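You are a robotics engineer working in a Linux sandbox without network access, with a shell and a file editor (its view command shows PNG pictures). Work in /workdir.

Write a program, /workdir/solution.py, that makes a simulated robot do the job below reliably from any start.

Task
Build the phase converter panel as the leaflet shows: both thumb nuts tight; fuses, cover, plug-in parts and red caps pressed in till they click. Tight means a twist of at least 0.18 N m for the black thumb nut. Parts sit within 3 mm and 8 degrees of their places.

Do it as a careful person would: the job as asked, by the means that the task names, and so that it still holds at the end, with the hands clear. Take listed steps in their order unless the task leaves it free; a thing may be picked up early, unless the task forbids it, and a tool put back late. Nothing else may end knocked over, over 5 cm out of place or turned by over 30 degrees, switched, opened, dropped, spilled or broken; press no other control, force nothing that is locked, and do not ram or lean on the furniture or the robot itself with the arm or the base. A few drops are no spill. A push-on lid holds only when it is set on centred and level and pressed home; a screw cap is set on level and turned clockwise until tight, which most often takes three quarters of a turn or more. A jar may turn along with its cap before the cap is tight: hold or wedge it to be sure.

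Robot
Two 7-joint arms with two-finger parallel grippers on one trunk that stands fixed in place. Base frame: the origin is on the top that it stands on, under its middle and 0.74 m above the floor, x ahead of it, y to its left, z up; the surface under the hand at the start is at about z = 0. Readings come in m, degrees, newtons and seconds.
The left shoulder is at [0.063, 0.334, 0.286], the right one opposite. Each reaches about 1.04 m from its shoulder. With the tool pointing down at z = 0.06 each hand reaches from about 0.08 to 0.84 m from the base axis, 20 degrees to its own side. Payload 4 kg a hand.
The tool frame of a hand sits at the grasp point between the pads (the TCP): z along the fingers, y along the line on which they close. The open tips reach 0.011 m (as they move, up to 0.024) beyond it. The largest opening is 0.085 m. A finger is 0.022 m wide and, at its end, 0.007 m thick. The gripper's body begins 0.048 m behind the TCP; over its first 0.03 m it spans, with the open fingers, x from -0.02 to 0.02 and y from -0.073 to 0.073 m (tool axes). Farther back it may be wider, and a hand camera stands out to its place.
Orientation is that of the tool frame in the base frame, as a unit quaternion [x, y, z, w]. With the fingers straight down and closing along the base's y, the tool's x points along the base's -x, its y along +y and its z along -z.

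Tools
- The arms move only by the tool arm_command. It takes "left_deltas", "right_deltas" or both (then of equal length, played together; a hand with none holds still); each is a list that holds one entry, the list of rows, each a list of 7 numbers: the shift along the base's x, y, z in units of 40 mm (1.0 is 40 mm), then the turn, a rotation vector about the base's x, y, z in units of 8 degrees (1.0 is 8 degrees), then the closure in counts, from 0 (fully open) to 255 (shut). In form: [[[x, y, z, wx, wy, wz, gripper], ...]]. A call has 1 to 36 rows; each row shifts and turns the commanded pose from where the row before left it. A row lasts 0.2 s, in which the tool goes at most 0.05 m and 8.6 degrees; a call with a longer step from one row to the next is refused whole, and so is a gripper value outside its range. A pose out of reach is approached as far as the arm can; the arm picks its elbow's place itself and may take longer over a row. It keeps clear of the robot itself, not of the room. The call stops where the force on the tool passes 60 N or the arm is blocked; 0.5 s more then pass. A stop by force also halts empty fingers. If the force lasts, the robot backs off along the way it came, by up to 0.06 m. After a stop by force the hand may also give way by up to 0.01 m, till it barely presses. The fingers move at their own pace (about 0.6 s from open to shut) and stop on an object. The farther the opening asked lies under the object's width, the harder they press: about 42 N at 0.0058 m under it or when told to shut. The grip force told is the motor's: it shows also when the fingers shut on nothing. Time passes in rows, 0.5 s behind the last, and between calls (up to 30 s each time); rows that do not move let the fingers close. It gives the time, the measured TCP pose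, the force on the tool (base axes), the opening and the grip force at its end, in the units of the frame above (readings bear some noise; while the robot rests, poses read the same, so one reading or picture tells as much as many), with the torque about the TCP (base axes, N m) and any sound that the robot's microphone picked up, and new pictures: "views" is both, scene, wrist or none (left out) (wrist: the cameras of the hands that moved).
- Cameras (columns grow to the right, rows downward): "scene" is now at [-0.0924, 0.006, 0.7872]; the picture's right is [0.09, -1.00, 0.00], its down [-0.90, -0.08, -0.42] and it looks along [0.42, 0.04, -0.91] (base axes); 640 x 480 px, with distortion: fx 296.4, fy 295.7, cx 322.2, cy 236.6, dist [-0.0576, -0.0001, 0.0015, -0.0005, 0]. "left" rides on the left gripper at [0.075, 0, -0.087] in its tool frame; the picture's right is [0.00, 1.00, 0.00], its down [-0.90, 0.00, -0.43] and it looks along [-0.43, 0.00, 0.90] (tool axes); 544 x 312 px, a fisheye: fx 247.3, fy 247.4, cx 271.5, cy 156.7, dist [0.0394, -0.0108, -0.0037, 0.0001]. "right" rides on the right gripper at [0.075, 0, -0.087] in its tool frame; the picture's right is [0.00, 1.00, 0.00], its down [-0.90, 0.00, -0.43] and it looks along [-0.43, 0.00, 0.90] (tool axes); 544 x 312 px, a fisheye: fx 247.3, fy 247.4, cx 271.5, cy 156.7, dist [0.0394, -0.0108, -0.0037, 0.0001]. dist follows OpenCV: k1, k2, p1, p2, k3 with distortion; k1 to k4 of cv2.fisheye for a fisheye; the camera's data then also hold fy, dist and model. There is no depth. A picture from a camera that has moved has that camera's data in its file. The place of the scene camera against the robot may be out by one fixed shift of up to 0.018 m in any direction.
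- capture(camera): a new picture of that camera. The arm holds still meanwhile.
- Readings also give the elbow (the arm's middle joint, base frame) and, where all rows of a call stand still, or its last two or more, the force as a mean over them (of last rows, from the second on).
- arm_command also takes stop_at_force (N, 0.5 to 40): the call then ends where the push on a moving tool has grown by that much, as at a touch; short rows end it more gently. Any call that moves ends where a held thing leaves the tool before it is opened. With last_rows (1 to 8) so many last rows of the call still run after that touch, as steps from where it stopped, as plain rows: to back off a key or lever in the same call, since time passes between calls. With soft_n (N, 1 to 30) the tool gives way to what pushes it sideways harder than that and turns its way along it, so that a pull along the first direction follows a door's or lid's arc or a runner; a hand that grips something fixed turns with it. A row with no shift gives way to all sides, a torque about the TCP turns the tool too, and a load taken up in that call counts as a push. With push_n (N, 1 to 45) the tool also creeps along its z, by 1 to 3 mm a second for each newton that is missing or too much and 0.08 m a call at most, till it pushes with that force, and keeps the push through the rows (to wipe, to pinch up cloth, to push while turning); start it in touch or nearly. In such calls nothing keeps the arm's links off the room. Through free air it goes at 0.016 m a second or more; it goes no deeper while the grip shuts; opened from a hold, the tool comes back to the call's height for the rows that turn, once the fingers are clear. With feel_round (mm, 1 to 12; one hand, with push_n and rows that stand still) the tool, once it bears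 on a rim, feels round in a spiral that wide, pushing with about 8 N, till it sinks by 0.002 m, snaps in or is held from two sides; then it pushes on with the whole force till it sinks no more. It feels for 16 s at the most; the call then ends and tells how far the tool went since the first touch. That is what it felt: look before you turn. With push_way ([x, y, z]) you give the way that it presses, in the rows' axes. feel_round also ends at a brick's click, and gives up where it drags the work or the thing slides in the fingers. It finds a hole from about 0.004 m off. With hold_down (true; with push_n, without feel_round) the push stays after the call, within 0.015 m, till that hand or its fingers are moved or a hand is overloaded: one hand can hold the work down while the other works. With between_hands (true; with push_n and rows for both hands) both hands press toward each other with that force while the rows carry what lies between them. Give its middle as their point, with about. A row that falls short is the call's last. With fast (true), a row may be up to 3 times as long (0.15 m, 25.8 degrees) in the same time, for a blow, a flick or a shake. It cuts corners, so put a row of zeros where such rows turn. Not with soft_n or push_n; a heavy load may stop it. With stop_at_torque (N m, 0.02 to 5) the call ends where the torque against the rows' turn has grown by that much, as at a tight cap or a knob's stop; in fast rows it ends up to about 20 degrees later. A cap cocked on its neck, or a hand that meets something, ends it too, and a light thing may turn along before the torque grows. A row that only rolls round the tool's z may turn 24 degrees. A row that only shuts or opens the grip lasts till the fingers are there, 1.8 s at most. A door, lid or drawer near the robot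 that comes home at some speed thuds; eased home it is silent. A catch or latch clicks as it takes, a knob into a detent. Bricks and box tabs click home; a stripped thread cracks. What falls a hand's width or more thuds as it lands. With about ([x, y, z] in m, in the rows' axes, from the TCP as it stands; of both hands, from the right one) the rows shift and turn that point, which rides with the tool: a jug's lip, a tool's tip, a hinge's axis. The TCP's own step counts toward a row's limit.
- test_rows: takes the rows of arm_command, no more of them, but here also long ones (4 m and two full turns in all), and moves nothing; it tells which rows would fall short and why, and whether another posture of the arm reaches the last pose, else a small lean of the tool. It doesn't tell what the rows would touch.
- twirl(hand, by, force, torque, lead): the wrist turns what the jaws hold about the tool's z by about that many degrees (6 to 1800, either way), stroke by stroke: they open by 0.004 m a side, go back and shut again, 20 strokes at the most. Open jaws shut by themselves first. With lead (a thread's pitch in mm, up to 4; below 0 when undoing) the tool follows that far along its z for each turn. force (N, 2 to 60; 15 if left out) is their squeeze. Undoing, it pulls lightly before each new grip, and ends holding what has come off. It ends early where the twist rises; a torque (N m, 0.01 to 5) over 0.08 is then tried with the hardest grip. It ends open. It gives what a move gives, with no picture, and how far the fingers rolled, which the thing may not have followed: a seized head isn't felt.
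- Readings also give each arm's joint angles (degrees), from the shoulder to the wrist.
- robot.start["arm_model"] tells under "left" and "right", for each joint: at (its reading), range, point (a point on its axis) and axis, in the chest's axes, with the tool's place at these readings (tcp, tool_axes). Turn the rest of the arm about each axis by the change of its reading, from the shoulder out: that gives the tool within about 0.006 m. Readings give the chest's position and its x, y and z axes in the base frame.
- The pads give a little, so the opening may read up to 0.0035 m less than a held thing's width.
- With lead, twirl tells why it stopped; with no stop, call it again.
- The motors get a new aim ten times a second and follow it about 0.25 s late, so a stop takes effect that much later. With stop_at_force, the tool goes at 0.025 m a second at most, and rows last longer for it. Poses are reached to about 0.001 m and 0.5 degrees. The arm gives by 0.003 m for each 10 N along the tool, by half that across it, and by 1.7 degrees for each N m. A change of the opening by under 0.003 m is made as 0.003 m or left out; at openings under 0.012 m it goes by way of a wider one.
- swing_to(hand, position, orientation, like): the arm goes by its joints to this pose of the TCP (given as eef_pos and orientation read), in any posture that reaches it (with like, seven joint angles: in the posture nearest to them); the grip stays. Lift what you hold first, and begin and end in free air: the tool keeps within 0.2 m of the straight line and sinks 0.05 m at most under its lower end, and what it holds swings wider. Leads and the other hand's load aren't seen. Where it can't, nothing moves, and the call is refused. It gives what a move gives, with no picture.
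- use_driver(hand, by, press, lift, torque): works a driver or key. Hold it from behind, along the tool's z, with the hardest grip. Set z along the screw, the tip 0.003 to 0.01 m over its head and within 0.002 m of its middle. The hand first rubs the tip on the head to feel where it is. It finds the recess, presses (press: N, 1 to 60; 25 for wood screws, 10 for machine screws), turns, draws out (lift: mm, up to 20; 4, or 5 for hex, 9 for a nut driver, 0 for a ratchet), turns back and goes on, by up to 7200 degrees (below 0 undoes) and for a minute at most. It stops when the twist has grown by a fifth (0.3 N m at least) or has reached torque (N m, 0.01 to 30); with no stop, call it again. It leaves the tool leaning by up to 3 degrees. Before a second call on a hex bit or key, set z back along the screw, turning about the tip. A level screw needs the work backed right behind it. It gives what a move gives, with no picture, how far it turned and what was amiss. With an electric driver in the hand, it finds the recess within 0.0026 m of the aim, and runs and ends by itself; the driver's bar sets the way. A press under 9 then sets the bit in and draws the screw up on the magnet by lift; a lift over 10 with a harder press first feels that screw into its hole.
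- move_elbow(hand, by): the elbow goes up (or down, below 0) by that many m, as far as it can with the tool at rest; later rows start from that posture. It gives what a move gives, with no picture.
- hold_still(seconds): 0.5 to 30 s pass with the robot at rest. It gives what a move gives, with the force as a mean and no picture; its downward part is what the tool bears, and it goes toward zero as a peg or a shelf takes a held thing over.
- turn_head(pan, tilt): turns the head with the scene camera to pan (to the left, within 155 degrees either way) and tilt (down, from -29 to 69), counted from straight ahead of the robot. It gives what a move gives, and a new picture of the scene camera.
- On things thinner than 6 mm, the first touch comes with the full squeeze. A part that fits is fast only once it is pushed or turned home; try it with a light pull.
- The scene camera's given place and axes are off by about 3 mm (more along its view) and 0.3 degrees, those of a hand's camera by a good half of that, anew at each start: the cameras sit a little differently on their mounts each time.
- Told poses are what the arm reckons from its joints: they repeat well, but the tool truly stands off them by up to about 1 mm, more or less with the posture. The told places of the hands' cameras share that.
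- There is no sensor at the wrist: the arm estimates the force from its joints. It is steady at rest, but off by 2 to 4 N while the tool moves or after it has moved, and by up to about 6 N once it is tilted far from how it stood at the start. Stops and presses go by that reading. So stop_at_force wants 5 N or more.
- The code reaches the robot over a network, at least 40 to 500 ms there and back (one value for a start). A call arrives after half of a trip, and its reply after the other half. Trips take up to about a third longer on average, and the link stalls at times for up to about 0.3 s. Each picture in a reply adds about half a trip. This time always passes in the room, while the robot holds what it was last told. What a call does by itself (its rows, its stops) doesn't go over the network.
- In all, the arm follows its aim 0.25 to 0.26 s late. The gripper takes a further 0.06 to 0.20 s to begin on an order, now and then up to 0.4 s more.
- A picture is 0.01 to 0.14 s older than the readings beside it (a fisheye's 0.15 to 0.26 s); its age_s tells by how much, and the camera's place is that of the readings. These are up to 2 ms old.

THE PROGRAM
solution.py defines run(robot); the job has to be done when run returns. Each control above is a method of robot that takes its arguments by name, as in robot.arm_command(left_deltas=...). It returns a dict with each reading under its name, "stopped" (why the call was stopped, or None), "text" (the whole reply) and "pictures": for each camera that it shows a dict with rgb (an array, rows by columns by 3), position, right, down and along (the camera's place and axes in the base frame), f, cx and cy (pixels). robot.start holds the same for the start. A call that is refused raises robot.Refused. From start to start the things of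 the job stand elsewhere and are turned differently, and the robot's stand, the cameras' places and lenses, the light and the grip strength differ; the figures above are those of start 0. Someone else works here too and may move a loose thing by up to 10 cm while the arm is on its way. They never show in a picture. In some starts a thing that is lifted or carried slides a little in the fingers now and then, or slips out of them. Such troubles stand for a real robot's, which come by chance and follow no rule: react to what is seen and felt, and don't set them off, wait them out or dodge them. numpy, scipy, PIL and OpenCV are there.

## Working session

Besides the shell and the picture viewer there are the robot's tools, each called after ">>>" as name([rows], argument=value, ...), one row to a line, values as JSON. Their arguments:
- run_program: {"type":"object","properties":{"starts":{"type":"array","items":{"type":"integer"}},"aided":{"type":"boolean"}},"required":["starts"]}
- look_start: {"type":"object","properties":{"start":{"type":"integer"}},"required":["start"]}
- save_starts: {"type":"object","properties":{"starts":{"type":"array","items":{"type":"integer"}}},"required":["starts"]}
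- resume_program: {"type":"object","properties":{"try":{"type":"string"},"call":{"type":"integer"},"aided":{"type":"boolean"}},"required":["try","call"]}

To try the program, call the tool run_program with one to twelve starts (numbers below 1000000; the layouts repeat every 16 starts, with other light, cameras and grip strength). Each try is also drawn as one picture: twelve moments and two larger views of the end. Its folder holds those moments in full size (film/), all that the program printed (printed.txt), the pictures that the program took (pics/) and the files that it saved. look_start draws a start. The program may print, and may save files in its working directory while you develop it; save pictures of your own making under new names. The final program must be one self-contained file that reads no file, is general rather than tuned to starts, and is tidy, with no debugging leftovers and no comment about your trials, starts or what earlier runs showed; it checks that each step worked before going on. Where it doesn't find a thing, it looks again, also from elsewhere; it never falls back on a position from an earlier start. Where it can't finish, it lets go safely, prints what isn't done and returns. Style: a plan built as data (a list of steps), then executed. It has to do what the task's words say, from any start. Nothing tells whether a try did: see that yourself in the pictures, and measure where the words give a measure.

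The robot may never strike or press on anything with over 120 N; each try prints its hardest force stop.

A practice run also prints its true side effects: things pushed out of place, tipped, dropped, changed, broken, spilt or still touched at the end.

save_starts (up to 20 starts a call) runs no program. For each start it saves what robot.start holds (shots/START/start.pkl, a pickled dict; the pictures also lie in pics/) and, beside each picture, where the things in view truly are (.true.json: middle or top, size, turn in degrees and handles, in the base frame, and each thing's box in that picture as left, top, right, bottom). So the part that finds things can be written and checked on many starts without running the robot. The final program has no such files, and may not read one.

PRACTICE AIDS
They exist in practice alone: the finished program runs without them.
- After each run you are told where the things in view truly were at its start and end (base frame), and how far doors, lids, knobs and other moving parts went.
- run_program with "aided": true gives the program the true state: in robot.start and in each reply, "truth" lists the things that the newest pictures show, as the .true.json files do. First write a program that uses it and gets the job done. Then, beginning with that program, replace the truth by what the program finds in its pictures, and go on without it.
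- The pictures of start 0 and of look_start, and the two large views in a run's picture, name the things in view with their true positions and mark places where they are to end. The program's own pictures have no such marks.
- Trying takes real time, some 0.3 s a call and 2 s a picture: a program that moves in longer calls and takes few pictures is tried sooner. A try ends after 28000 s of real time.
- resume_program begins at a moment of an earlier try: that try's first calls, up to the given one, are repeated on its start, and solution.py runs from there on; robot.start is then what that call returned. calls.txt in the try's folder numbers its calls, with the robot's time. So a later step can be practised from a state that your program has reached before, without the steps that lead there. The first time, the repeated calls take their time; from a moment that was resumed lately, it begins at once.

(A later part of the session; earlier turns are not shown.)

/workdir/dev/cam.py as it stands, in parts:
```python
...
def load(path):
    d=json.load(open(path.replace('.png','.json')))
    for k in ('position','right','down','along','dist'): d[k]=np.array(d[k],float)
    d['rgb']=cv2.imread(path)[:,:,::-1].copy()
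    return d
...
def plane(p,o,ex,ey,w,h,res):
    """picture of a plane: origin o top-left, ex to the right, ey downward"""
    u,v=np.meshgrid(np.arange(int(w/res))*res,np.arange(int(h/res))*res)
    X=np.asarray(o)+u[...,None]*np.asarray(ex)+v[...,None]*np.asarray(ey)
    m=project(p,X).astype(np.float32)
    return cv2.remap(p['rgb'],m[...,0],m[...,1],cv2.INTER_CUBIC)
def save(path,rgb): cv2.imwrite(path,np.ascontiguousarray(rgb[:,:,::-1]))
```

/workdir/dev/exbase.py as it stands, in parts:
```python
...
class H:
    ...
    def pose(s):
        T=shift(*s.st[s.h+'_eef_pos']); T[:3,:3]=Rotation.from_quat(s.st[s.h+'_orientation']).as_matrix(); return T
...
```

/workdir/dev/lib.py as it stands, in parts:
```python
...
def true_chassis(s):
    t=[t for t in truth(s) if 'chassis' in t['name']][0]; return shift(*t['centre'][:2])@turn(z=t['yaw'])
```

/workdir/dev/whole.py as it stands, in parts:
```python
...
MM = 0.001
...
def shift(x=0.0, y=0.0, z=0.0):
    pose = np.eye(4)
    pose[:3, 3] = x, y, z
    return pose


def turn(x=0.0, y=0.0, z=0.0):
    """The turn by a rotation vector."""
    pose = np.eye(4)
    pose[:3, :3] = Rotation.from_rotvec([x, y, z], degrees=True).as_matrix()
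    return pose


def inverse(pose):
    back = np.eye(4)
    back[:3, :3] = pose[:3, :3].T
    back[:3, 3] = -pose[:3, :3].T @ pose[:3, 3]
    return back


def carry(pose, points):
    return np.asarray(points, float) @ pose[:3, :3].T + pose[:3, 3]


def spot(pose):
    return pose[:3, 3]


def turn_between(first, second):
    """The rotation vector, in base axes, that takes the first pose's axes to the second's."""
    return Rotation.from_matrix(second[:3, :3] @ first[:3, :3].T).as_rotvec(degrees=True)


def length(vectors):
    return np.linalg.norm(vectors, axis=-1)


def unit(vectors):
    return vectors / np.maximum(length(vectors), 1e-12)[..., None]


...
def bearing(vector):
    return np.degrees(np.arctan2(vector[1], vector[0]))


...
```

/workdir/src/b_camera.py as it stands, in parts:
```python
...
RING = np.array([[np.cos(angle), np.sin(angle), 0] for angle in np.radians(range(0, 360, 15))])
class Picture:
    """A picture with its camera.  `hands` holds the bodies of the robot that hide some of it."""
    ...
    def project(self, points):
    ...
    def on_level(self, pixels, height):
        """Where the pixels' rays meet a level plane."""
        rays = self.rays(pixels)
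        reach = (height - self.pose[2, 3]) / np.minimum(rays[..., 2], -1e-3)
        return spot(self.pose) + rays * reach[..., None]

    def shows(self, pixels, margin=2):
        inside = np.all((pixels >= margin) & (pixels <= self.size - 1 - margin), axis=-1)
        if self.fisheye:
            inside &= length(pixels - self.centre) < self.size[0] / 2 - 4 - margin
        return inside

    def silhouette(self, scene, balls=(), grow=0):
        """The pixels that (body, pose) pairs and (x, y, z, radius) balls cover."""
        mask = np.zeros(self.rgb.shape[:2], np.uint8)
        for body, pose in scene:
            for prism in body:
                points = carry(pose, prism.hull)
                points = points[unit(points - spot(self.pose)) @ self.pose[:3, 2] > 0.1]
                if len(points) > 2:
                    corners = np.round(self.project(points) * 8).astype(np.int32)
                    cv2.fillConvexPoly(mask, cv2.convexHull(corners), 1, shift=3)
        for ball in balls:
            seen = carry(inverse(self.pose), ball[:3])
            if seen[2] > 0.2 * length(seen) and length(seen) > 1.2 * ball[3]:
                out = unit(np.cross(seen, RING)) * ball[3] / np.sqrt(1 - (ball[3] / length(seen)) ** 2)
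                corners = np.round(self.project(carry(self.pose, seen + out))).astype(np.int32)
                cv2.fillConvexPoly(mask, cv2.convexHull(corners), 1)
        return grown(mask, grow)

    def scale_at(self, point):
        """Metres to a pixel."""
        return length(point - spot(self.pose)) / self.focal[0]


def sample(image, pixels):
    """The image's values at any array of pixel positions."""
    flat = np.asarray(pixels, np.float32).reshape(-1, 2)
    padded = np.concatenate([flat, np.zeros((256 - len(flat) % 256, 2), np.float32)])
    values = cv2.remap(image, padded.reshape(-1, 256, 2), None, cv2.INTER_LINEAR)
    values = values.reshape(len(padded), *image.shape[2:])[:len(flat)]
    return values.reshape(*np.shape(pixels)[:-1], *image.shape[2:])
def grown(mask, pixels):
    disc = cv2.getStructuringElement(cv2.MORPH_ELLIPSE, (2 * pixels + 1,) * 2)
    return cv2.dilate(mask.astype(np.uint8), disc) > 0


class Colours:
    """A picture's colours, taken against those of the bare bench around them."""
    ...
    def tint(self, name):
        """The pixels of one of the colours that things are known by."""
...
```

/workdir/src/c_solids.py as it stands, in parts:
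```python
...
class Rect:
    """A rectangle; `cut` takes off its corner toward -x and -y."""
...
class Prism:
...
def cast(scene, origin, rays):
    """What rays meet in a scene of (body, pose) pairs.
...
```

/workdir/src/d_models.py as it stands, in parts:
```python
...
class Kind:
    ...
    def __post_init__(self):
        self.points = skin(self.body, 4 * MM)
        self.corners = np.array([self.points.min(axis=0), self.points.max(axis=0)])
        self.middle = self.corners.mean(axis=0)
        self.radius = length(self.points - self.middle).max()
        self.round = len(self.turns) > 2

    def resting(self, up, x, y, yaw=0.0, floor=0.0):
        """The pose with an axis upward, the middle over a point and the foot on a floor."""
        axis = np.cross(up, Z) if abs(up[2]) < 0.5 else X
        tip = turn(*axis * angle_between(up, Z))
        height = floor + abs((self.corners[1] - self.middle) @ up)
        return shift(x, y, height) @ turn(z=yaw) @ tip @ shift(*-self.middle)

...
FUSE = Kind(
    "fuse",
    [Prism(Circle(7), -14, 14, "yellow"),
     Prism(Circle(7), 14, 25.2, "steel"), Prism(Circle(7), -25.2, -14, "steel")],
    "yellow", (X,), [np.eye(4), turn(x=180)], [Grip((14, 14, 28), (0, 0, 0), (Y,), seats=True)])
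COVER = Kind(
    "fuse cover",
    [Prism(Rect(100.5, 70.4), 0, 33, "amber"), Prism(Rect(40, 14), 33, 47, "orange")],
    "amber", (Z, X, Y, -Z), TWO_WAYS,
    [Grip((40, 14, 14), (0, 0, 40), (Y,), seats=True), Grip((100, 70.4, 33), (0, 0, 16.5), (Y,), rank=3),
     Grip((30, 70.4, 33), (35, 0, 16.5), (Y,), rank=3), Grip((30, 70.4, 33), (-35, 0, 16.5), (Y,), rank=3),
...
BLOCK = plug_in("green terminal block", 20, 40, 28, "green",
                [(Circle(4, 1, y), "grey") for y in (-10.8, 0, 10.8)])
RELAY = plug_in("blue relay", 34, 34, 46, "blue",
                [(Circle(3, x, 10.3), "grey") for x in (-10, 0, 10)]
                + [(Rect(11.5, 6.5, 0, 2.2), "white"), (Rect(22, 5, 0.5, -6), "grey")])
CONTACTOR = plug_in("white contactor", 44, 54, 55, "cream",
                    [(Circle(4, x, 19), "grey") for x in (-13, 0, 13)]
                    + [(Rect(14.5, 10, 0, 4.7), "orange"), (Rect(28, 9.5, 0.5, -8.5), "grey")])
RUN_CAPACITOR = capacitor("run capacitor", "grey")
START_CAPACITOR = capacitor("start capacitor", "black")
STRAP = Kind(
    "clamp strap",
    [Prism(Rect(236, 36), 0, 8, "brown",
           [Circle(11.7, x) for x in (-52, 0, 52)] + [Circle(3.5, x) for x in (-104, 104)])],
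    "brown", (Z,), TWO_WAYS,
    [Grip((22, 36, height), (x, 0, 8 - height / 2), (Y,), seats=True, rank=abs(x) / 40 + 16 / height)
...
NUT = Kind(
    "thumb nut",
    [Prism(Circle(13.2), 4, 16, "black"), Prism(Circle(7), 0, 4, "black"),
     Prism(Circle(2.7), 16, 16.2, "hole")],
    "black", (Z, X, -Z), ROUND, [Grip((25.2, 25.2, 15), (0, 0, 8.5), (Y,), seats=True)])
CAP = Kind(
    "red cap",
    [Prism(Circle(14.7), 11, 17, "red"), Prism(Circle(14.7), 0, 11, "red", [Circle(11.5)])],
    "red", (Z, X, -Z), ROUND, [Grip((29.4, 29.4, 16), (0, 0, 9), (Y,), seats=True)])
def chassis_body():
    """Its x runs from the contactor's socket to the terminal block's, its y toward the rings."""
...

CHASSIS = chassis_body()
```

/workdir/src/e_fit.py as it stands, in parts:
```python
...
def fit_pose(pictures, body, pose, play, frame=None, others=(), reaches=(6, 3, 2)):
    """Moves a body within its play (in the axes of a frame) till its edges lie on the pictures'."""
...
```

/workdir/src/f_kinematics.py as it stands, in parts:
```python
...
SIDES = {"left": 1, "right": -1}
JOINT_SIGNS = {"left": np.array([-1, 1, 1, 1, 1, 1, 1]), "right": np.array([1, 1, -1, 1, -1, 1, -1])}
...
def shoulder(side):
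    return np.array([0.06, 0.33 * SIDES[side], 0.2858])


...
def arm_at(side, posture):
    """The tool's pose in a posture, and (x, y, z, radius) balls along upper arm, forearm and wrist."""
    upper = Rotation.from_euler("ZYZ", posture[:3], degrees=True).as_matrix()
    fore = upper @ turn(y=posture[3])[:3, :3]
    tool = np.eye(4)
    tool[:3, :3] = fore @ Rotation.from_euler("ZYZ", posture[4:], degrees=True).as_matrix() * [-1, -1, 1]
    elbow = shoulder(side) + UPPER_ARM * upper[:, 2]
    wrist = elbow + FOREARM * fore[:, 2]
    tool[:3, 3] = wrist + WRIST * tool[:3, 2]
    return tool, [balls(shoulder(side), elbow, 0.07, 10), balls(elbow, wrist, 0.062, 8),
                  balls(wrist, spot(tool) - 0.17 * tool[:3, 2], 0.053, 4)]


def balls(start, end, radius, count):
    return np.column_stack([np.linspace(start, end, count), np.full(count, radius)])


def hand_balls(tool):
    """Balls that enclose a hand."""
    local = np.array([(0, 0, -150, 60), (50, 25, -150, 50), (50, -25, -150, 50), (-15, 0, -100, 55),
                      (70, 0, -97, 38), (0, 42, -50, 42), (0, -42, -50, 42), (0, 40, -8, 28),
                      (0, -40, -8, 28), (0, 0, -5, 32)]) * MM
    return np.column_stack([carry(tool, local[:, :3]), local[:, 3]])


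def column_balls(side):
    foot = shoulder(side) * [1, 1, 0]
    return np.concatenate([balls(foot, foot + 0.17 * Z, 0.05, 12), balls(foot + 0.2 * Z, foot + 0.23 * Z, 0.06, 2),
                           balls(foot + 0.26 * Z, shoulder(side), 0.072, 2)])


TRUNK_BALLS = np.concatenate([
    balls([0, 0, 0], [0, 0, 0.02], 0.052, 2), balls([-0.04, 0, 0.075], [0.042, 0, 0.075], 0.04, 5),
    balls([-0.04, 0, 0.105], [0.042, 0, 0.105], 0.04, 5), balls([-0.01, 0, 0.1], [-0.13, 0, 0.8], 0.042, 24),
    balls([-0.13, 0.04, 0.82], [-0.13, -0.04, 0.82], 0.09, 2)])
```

```bash
cd /workdir && python - <<'E'
s=open('src/f_kinematics.py').read()
s=s.replace("balls(shoulder(side), elbow, 0.07, 10), balls(elbow, wrist, 0.062, 8)","balls(shoulder(side), elbow, 0.065, 10), balls(elbow, wrist, 0.056, 8)")
s=s.replace("[-0.13, 0, 0.8], 0.042, 24)","[-0.13, 0, 0.8], 0.038, 24)")
open('src/f_kinematics.py','w').write(s)
s=open('src/b_camera.py').read()
a=s.index('    def silhouette'); b=s.index('    def scale_at')
s=s[:a]+'''    def silhouette(self, scene=(), balls=(), grow=0):
        """The pixels that (body, pose) pairs and (x, y, z, radius) balls cover."""
        eye = spot(self.pose)
        shapes = [carry(pose, prism.hull) for body, pose in scene for prism in body]
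        shapes += [ball[:3] + ball[3] * unit(np.cross(ball[:3] - eye, RING @ self.pose[:3, :3].T))
                   for ball in balls if length(ball[:3] - eye) > 3 * ball[3]]
        mask = np.zeros(self.rgb.shape[:2], np.uint8)
        for points in shapes:
            points = points[unit(points - eye) @ self.pose[:3, 2] > 0.1]
            if len(points) > 2:
                corners = np.round(self.project(points) * 8).astype(np.int32)
                cv2.fillConvexPoly(mask, cv2.convexHull(corners), 1, shift=3)
        return grown(mask, grow)

    @cached_property
    def pixels(self):
        return np.dstack(np.meshgrid(*map(np.arange, self.size))).astype(float)

    @cached_property
    def ground(self):
        """For each pixel the point of the bench's plane that it shows."""
        few = cv2.resize(self.pixels, None, fx=0.25, fy=0.25, interpolation=cv2.INTER_AREA)
        return cv2.resize(np.clip(self.on_level(few, 0.0), -5, 5), tuple(self.size))

'''+s[b:]
open('src/b_camera.py','w').write(s)
s=open('src/d_models.py').read()
s=s.replace('''        self.round = len(self.turns) > 2
''','''        self.round = len(self.turns) > 2
        self.mark = [prism for prism in self.body if prism.colour == self.tint]
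''')
s+='''LEAFLET = [Prism(Rect(430, 320, 0, 160), -4, 0, "white")]
LEAFLET_SLOPE = 66
KINDS = (COVER, STRAP, BLOCK, RELAY, CAP, FUSE, CONTACTOR, RUN_CAPACITOR, START_CAPACITOR, NUT)


'''
s=s.replace("CHASSIS = chassis_body()\n\n\n","CHASSIS = chassis_body()\n")
open('src/d_models.py','w').write(s)
E
cat > src/g_find.py <<'E'
# ---------------------------------------------------------------------------------------------
# Finding things in a picture
# ---------------------------------------------------------------------------------------------

COMPASS = RING[::2, :2]
YAWS = np.arange(0, 360, 7.5)


def top_view(picture, image, frame, half_x, half_y, step):
    """An image laid onto the plane z = 0 of a frame (rows along its x), and the points of the plane."""
    grid = np.mgrid[-half_x:half_x + step / 2:step, -half_y:half_y + step / 2:step]
    points = carry(frame, np.dstack([*grid, 0 * grid[0]]))
    pixels = picture.project(points)
    return sample(image.astype(np.float32), pixels) * picture.shows(pixels), points


def find_wall(picture, colours, in_view):
    """The frame of the wall's foot: its x points into the wall, which is where wood meets the bench."""
    votes = (colours.tint("wood") * 1.0 - colours.tint("bench")) * in_view
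    votes, points = top_view(picture, votes, shift(0.4), 0.7, 0.9, 0.008)
    places, best = np.arange(0.3, 1.3, 0.004), (-np.inf, 0, 0)
    for heading in np.arange(-80, 80, 0.5):
        ahead = points.reshape(-1, 3) @ turn(z=heading)[:3, 0]
        sums = np.histogram(ahead, np.append(places, 5), weights=votes.ravel())[0]
        beyond = np.cumsum(sums[::-1])[::-1]
        best = max(best, (beyond.max() - np.sum(votes[votes > 0]), heading, places[beyond.argmax()]))
    return turn(z=best[1]) @ shift(best[2])


def find_leaflet(picture, colours, in_view, wall):
    """The leaflet leans toward the wall; it is found by its bright lower edge."""
    step, frame = 0.004, wall @ shift(-0.2)
    paper = np.clip(colours.level, 0, 0.25) * (colours.chroma < 0.15) * in_view
    paper, points = top_view(picture, paper, frame, 0.16, 0.9, step)
    half = round(0.215 / step)
    edge = np.zeros((17, 2 * half + 17), np.float32)
    edge[:8], edge[9:] = -1, -1
    edge[9:, 8:-8] = 1
    edge[9:11] *= 3
    edge[6:8] *= 3
    answer = cv2.filter2D(paper, -1, edge, borderType=cv2.BORDER_CONSTANT)
    foot = points[np.unravel_index(answer.argmax(), answer.shape)]
    return shift(*foot) @ turn(z=bearing(wall[:3, 0]) - 90) @ turn(x=LEAFLET_SLOPE)


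def chassis_guesses(picture, colours, in_view, assembly):
    """The poses at which the pattern of the chassis, with what is on it, matches the picture best."""
    step, half = 0.004, 45
    grid = np.mgrid[-half:half + 1, -half:half + 1].reshape(2, -1).T * step
    eye = np.array([0, 0, 3.0])
    _, colour, owner = cast(assembly, eye, unit(np.column_stack([grid, 0 * grid[:, 0]]) - eye))
    shade = np.log(colour.mean(axis=1))
    pattern = np.where(owner >= 0, shade - shade[owner >= 0].mean(), 0).astype(np.float32)
    pattern = pattern.reshape(2 * half + 1, -1)
    seen, points = top_view(picture, np.clip(colours.level, -1.2, 0.2) * in_view,
                            shift(0.3, 0, 0.036), 0.6, 0.85, step)
    guesses = []
    for yaw in range(0, 360, 4):
        turned = cv2.warpAffine(pattern, cv2.getRotationMatrix2D((half, half), yaw, 1), pattern.shape)
        cover = (np.abs(turned) > 0).astype(np.float32)
        total, square = (cv2.filter2D(image, -1, cover) for image in (seen, seen ** 2))
        spread = np.sqrt(np.maximum(square - total ** 2 / cover.sum(), 0) + 0.02 * cover.sum())
        answer = cv2.filter2D(seen, -1, turned - cover * turned.sum() / cover.sum()) / spread
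        where = points[np.unravel_index(answer.argmax(), answer.shape)]
        guesses.append((answer.max(), yaw, shift(*where[:2]) @ turn(z=yaw)))
    return [pose for _, _, pose in sorted(guesses, key=lambda guess: -guess[0])[:4]]


class Blob:
    """A patch of one colour, told by how far its shadow on a floor reaches in each direction."""

    def __init__(self, picture, contour, hidden):
        self.picture, self.outline = picture, contour[:, 0].astype(float)
        self.open = hidden[contour[:, 0, 1], contour[:, 0, 0]]
        self.centre = (self.outline.min(axis=0) + self.outline.max(axis=0)) / 2
        self.fill = (cv2.contourArea(contour) + 2) / (cv2.contourArea(cv2.convexHull(contour)) + 2)

    def matches(self, kind, floor):
        """(misfit in metres, pose) for each way that a kind of part could lie here, the best first."""
        eye = spot(self.picture.pose)
        reaches = self.picture.on_level(self.outline, floor)[:, :2] @ COMPASS.T
        reach = reaches.max(axis=0)
        pixel = self.picture.scale_at(self.picture.on_level(self.centre, floor))
        cut = np.any(self.open[:, None] & (reaches > reach - 1.5 * pixel), axis=0)
        weights = np.where(cut, 0.05, 1)
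        solve = np.linalg.pinv(COMPASS * weights[:, None]) * weights
        found = []
        for up in kind.ups:
            yaws = YAWS[:1] if kind.round and abs(up[2]) > 0.5 else YAWS
            mark = carry(kind.resting(up, 0, 0, 0, floor), np.concatenate([p.hull for p in kind.mark]))
            turns = Rotation.from_euler("z", yaws[:, None], degrees=True).as_matrix()
            flat = (mark @ turns.transpose(0, 2, 1))[..., :2]
            zoom = (eye[2] - floor) / np.maximum(eye[2] - mark[:, 2:], 0.02)
            places = np.tile(self.picture.on_level(self.centre, mark[:, 2].mean())[:2], (len(yaws), 1))
            for _ in range(3):
                shadow = eye[:2] + (flat + places[:, None] - eye[:2]) * zoom
                gaps = reach - (shadow @ COMPASS.T).max(axis=1)
                places = places + gaps @ solve.T / zoom.mean()
            gaps = gaps - np.clip(gaps @ weights / weights.sum(), -1.2 * pixel, 0.6 * pixel)[:, None]
            gaps = np.where(cut & (gaps < 0), 0.15 * gaps, gaps)
            misfits = np.sqrt(np.mean(gaps ** 2, axis=1)) / zoom.mean()
            dips = (misfits <= np.roll(misfits, 1)) & (misfits <= np.roll(misfits, -1))
            found += [(misfit, kind.resting(up, *place, yaw, floor))
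                      for misfit, place, yaw in zip(misfits[dips], places[dips], yaws[dips])]
        return sorted(found, key=lambda match: match[0])


def blobs(picture, mask, hidden):
    near_hidden = grown(hidden, 2)
    mask = cv2.morphologyEx((mask & ~hidden).astype(np.uint8), cv2.MORPH_OPEN, np.ones((3, 3)), )
    contours = cv2.findContours(mask, cv2.RETR_EXTERNAL, cv2.CHAIN_APPROX_NONE)[0]
    return [Blob(picture, contour, near_hidden) for contour in contours]


E
cat > dev/t5.py <<'E'
from lib import *
import time
def robot_balls(d):
    B=[TRUNK_BALLS]
    for h in SIDES:
        T,b=arm_at(h,np.array(d[h+'_joint angles'])*JOINT_SIGNS[h]); T[:3,3]=d[h+'_eef_pos']; B+=b+[hand_balls(T),column_balls(h)]
    return np.concatenate(B)
if __name__=='__main__':
  ims=[]
  for s in range(16):
    d=pickle.load(open(f'/workdir/shots/{s}/start.pkl','rb')); p=Picture(d['pictures']['scene']); t=time.time()
    iv=~p.silhouette(balls=robot_balls(d),grow=3)
    c=Colours(p,iv&(length(p.ground-[.25,0,0])<.45)); W=find_wall(p,c,iv); Lf=find_leaflet(p,c,iv,W); t1=time.time()
    f0=fit_pose([p],LEAFLET,Lf,(10,10,0,0,0,2))
    G=chassis_guesses(p,c,iv,[(CHASSIS,np.eye(4))]); t2=time.time(); F=[fit_pose([p],CHASSIS,g,(8,8,10,0,0,3),reaches=(3,2,2)) for g in G]; f=max(F,key=lambda f:f.score); C=true_chassis(s)
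    print(s,'wall',round(bearing(W[:3,0]),1),round(length(spot(W)),3),'leaflet',np.round(spot(inverse(W)@Lf),3),round(f0.score,2),np.round(spot(inverse(Lf)@f0.pose)/MM),'chassis',[round(g.score,2) for g in F],np.round((spot(f.pose)-spot(C))/MM),round(turn_between(C,f.pose)[2],1),round(t1-t,2),round(t2-t1,2),round(time.time()-t2,2))
    m=p.silhouette([(LEAFLET,Lf),(CHASSIS,f.pose)])|((p.ground-spot(W))@W[:3,0]>0)*0>0; im=p.rgb.astype(np.uint8); im[m^grown(m,1)]=(255,0,255); m=((p.ground-spot(W))@W[:3,0]>0); im[m^grown(m,1)]=(0,255,255);im[iv^grown(iv,1)]=(0,0,255); ims.append(im[:330,60:580])
  save('/workdir/pics/a.png',grid([ims[i] for i in (0,2,3,5,6,9,11,12,14)],3))
E
cd dev && python t5.py
```

```text
0 wall -26.0 0.98 leaflet [-0.36   0.588  0.   ] 0.25 [ 8.  1. -3.] chassis [0.8, 0.8, 0.8, 0.79] [ 7. -4.  9.] -0.0 0.28 1.37 0.05
1 wall -19.5 0.844 leaflet [-0.36   0.396  0.   ] 0.16 [-1. -4. 10.] chassis [0.8, 0.81, 0.09, 0.8] [10.  3. -2.] -0.1 0.26 1.35 0.05
2 wall 0.0 0.748 leaflet [-0.196  0.08   0.   ] 0.28 [ 4. -4. 10.] chassis [0.81, 0.8, 0.8, 0.14] [-2. -8.  4.] 0.1 0.25 1.36 0.06
3 wall 0.5 0.756 leaflet [-0.196  0.008  0.   ] 0.65 [-6.  1. -2.] chassis [0.81, 0.8, 0.81, 0.8] [ 1. -3.  2.] 0.1 0.26 1.35 0.06
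4 wall 0.0 0.772 leaflet [-0.204 -0.1    0.   ] 0.54 [ 4. -6. 14.] chassis [0.82, 0.82, 0.8, 0.07] [ 7.  1. 14.] 0.3 0.25 1.37 0.06
5 wall 51.5 0.856 leaflet [-0.36  -0.524  0.   ] 0.24 [-14.  -3.   6.] chassis [0.8, 0.8, 0.8, 0.8] [10. -6.  4.] 0.0 0.26 1.38 0.06
6 wall -0.5 0.748 leaflet [-0.204  0.104  0.   ] 0.35 [-3. -1.  2.] chassis [0.8, 0.8, 0.8, 0.09] [-6.  1.  3.] 0.1 0.26 1.39 0.07
7 wall 0.5 0.756 leaflet [-0.228 -0.124  0.   ] 0.27 [ 3. -3.  6.] chassis [0.82, 0.83, 0.82, 0.83] [-1. -3.  7.] -0.4 0.26 1.39 0.05
8 wall 0.5 0.764 leaflet [-0.192  0.036  0.   ] 0.3 [-6. -2.  3.] chassis [0.81, 0.81, 0.81, 0.8] [8. 7. 3.] -0.0 0.26 1.39 0.07
9 wall -0.5 0.764 leaflet [-0.212  0.016  0.   ] 0.33 [ 4. -1.  2.] chassis [0.82, 0.82, 0.08, 0.09] [3. 8. 9.] -0.6 0.26 1.37 0.05
10 wall -0.5 0.708 leaflet [-0.208  0.064  0.   ] 0.29 [ 7. -3.  7.] chassis [0.83, 0.83, 0.83, 0.84] [7. 2. 5.] -0.3 0.25 1.36 0.06
11 wall 31.5 0.832 leaflet [-0.36 -0.42  0.  ] 0.16 [ 9. -1.  1.] chassis [0.82, 0.82, 0.13, 0.79] [-3.  3. 12.] -0.6 0.26 1.35 0.05
12 wall 31.5 0.8 leaflet [-0.36  -0.508  0.   ] 0.18 [-9. -1.  2.] chassis [0.8, 0.8, 0.79, 0.8] [-4. -8.  4.] -0.3 0.26 1.35 0.06
13 wall -26.0 0.856 leaflet [-0.36   0.612  0.   ] 0.29 [ 4. -4.  9.] chassis [0.8, 0.8, 0.8, 0.81] [-2. -2.  3.] 0.3 0.26 1.35 0.06
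14 wall -50.0 0.536 leaflet [-0.232  0.588  0.   ] 0.22 [-3.  0. -1.] chassis [0.83, 0.82, 0.15, 0.14] [ 7. -5.  1.] 0.3 0.25 1.36 0.05
15 wall -0.5 0.756 leaflet [-0.2    0.076  0.   ] 0.34 [-4. -0.  0.] chassis [0.84, 0.84, 0.07, 0.85] [-3.  5.  4.] -0.1 0.25 1.34 0.06
```

View /workdir/pics/a.png

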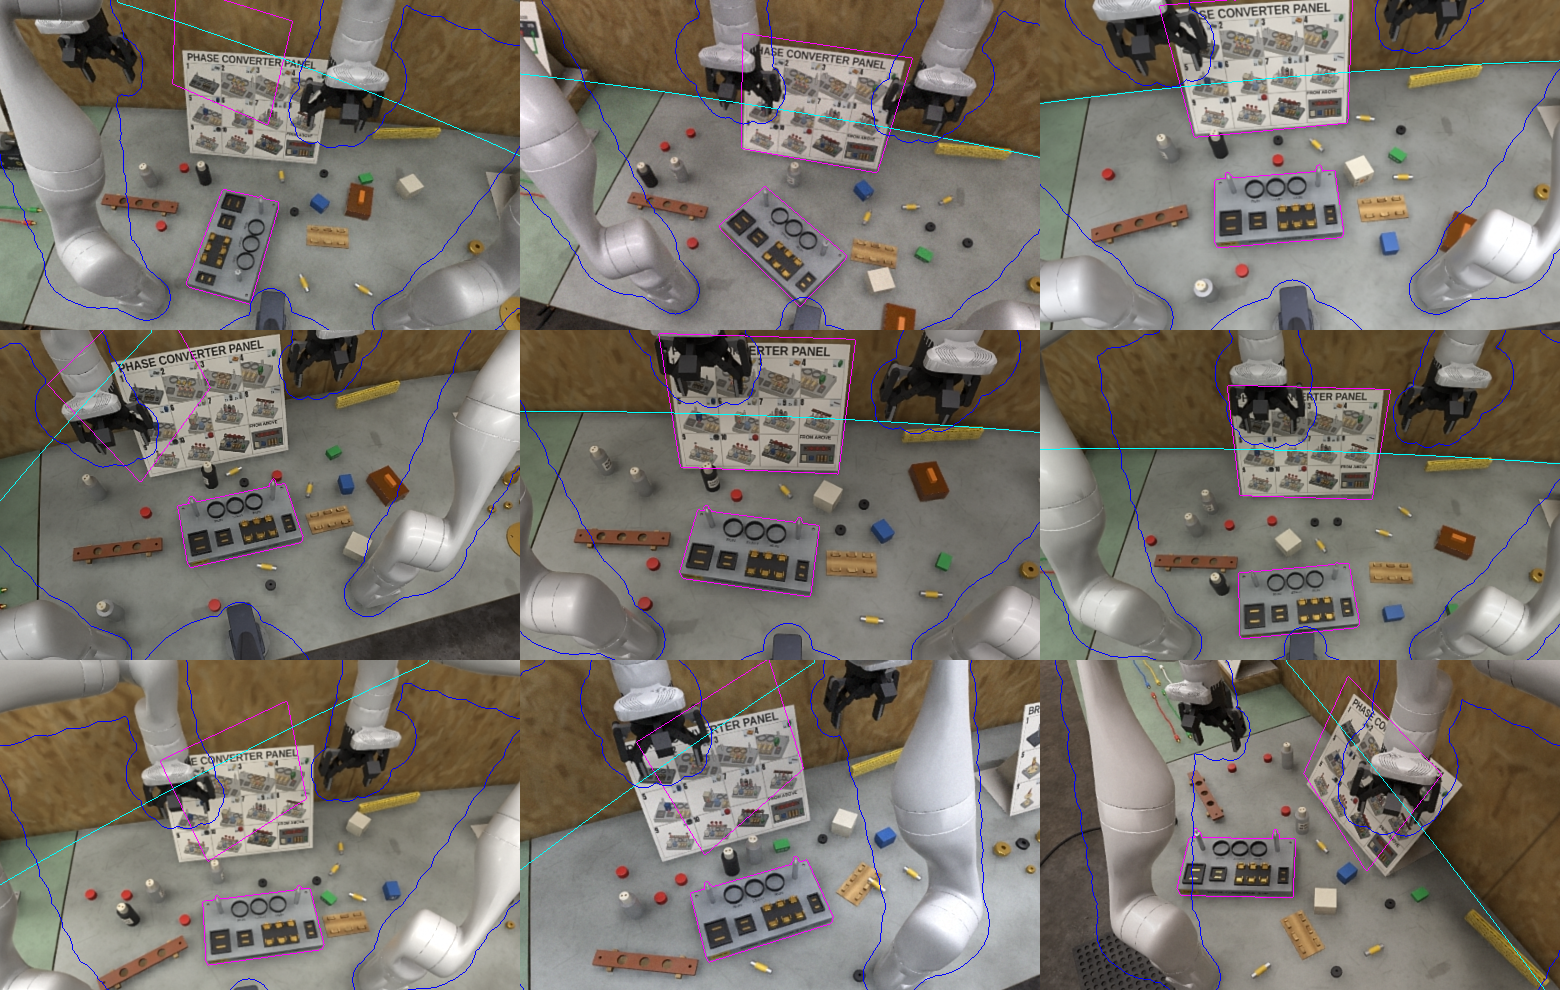

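```bash
cd /workdir && python - <<'E'
s=open('src/g_find.py').read()
s=s.replace('''    votes = (colours.tint("wood") * 1.0 - colours.tint("bench")) * in_view
''','''    flat = (colours.chroma < 0.3) & (np.abs(colours.level + 0.2) < 0.4)
    votes = (cv2.medianBlur(colours.tint("wood").astype(np.uint8), 9) - 0.15 * flat) * in_view
''')
s=s.replace("(beyond.max() - np.sum(votes[votes > 0]), heading","(beyond.max(), heading")
s=s.replace('''    return shift(*foot) @ turn(z=bearing(wall[:3, 0]) - 90) @ turn(x=LEAFLET_SLOPE)
''','''    foot = shift(*foot) @ turn(z=bearing(wall[:3, 0]) - 90)
    fits = [fit_pose([picture], LEAFLET, foot @ shift(0, y) @ turn(x=LEAFLET_SLOPE), (15, 15, 0, 0, 0, 3), foot,
                     reaches=(8, 4, 2)) for y in (-0.02, 0, 0.02)]
    return max(fits, key=lambda fit: fit.score)
''')
s=s.replace("for yaw in range(0, 360, 4):","for yaw in range(0, 360, 6):")
open('src/g_find.py','w').write(s)
s=open('src/d_models.py').read()
s=s.replace('Rect(430, 320, 0, 160), -4, 0, "white"','Rect(430, 320, 0, 160), -0.4, 0, "white"')
open('src/d_models.py','w').write(s)
s=open('dev/t5.py').read()
s=s.replace("Lf=find_leaflet(p,c,iv,W); t1","f1=find_leaflet(p,c,iv,W); Lf=f1.pose; t1").replace("f0=fit_pose([p],LEAFLET,Lf,(10,10,0,0,0,2))","f0=f1").replace("np.round(spot(inverse(Lf)@f0.pose)/MM)","round(bearing(Lf[:3,0]),1)").replace("(0,2,3,5,6,9,11,12,14)","(0,1,5,7,12,14)")
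open('dev/t5.py','w').write(s)
E
cd dev && python t5.py | cut -c1-120
```

```text
0 wall -0.5 0.764 leaflet [-0.207  0.102 -0.   ] 0.43 -91.6 chassis [0.8, 0.8, 0.14, 0.32] [ 7. -4.  9.] -0.0 0.28 0.89 
1 wall -0.5 0.708 leaflet [-0.189  0.15  -0.   ] 0.42 -90.1 chassis [0.8, 0.05, 0.8, 0.08] [10.  2. -2.] -0.1 0.28 0.89 
2 wall 0.0 0.74 leaflet [-0.186  0.073  0.   ] 0.43 -87.5 chassis [0.81, 0.8, 0.14, 0.12] [-2. -8.  4.] 0.1 0.26 0.9 0.0
3 wall 1.0 0.744 leaflet [-0.181  0.009 -0.   ] 0.66 -90.7 chassis [0.81, 0.81, 0.8, 0.07] [ 1. -3.  2.] 0.1 0.26 0.9 0.
4 wall -0.5 0.772 leaflet [-0.201 -0.096 -0.   ] 0.5 -90.2 chassis [0.82, 0.81, 0.08, 0.06] [ 7.  1. 14.] 0.3 0.26 0.89 
5 wall 1.0 0.744 leaflet [-0.19 -0.05 -0.  ] 0.47 -90.2 chassis [0.8, 0.8, 0.8, 0.19] [11. -6.  4.] 0.0 0.26 0.9 0.05
6 wall -0.5 0.74 leaflet [-0.196  0.105 -0.   ] 0.47 -88.4 chassis [0.8, 0.81, 0.8, 0.09] [-7.  1.  3.] 0.1 0.26 0.89 0.
7 wall -1.0 0.708 leaflet [-0.172 -0.109 -0.   ] 0.48 -93.1 chassis [0.83, 0.82, 0.83, 0.08] [-1. -3.  7.] -0.4 0.26 0.9
8 wall 0.0 0.756 leaflet [-0.177  0.042 -0.   ] 0.4 -92.4 chassis [0.81, 0.81, 0.8, 0.1] [8. 7. 3.] -0.0 0.26 0.88 0.06
9 wall 0.0 0.756 leaflet [-0.197  0.005 -0.   ] 0.45 -86.8 chassis [0.82, 0.82, 0.08, 0.06] [3. 8. 9.] -0.6 0.27 0.89 0.
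10 wall -0.5 0.708 leaflet [-0.207  0.054  0.   ] 0.42 -87.2 chassis [0.84, 0.83, 0.84, 0.33] [7. 2. 5.] -0.3 0.26 0.87 
11 wall -0.5 0.704 leaflet [-0.192 -0.046 -0.   ] 0.49 -91.0 chassis [0.82, 0.14, 0.79, 0.82] [-3.  3. 12.] -0.6 0.27 0.
12 wall 0.0 0.748 leaflet [-0.206 -0.121 -0.   ] 0.47 -89.7 chassis [0.8, 0.79, 0.8, 0.08] [-4. -8.  4.] -0.3 0.27 0.9 0
13 wall 0.0 0.74 leaflet [-0.199  0.237  0.   ] 0.4 -90.1 chassis [0.8, 0.8, 0.81, 0.32] [-2. -2.  3.] 0.3 0.27 0.89 0.0
14 wall -45.0 0.556 leaflet [-0.195  0.507  0.   ] 0.46 -132.9 chassis [0.82, 0.15, 0.14, 0.06] [ 7. -5.  1.] 0.3 0.26 0
15 wall -0.5 0.748 leaflet [-0.192  0.079 -0.   ] 0.42 -91.3 chassis [0.85, 0.84, 0.07, 0.09] [-3.  5.  4.] -0.1 0.27 0.
```

View /workdir/pics/a.png

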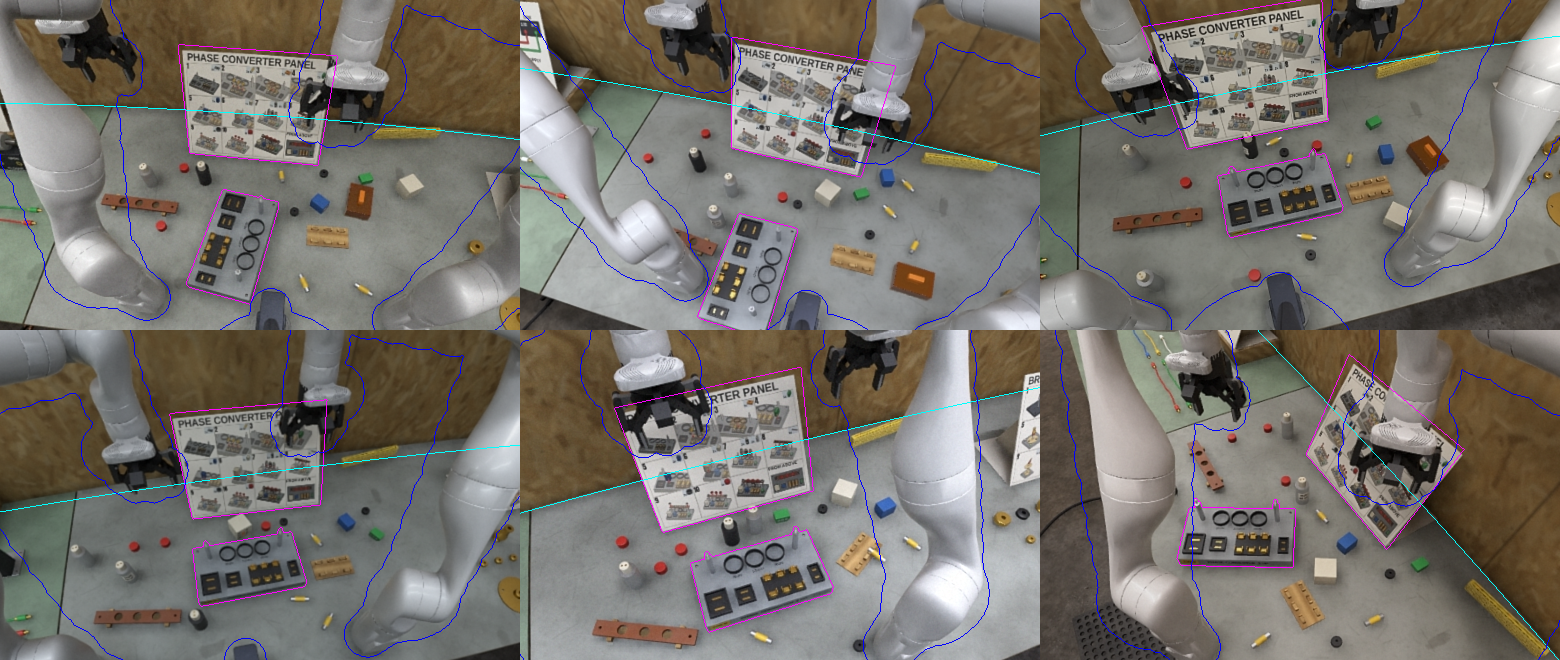

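```bash
cd /workdir/dev && python - <<'E'
from t5 import *
D=[]
for s in (0,2,3,4,6,9,12,13,15):
    d=pickle.load(open(f'/workdir/shots/{s}/start.pkl','rb')); p=Picture(d['pictures']['scene'])
    iv=~p.silhouette(balls=robot_balls(d),grow=3); c=Colours(p,iv&(length(p.ground-[.25,0,0])<.45)); W=find_wall(p,c,iv); f=find_leaflet(p,c,iv,W)
    D.append((p,shift(*spot(f.pose))@turn(z=-90)))
R=[]
for w in (418,424,430):
  for h in (296,302,308,314):
    for sl in (64,67,70):
        F=[fit_pose([p],[Prism(Rect(w,h,0,h/2),-.4,0,'white')],ft@turn(x=sl),(15,15,0,0,0,2),ft,reaches=(8,4,2)) for p,ft in D]
        R.append((round(np.mean([f.score for f in F]),3),w,h,sl,round(np.std([bearing(f.pose[:3,0]) for f in F]),1)))
print(sorted(R)[::-1][:6])
E
```

```text
[(np.float64(0.743), 424, 308, 64, np.float64(1.5)), (np.float64(0.729), 418, 308, 64, np.float64(1.5)), (np.float64(0.71), 418, 308, 67, np.float64(1.7)), (np.float64(0.681), 424, 308, 67, np.float64(1.8)), (np.float64(0.673), 418, 314, 70, np.float64(1.5)), (np.float64(0.653), 430, 308, 64, np.float64(1.5))]
```

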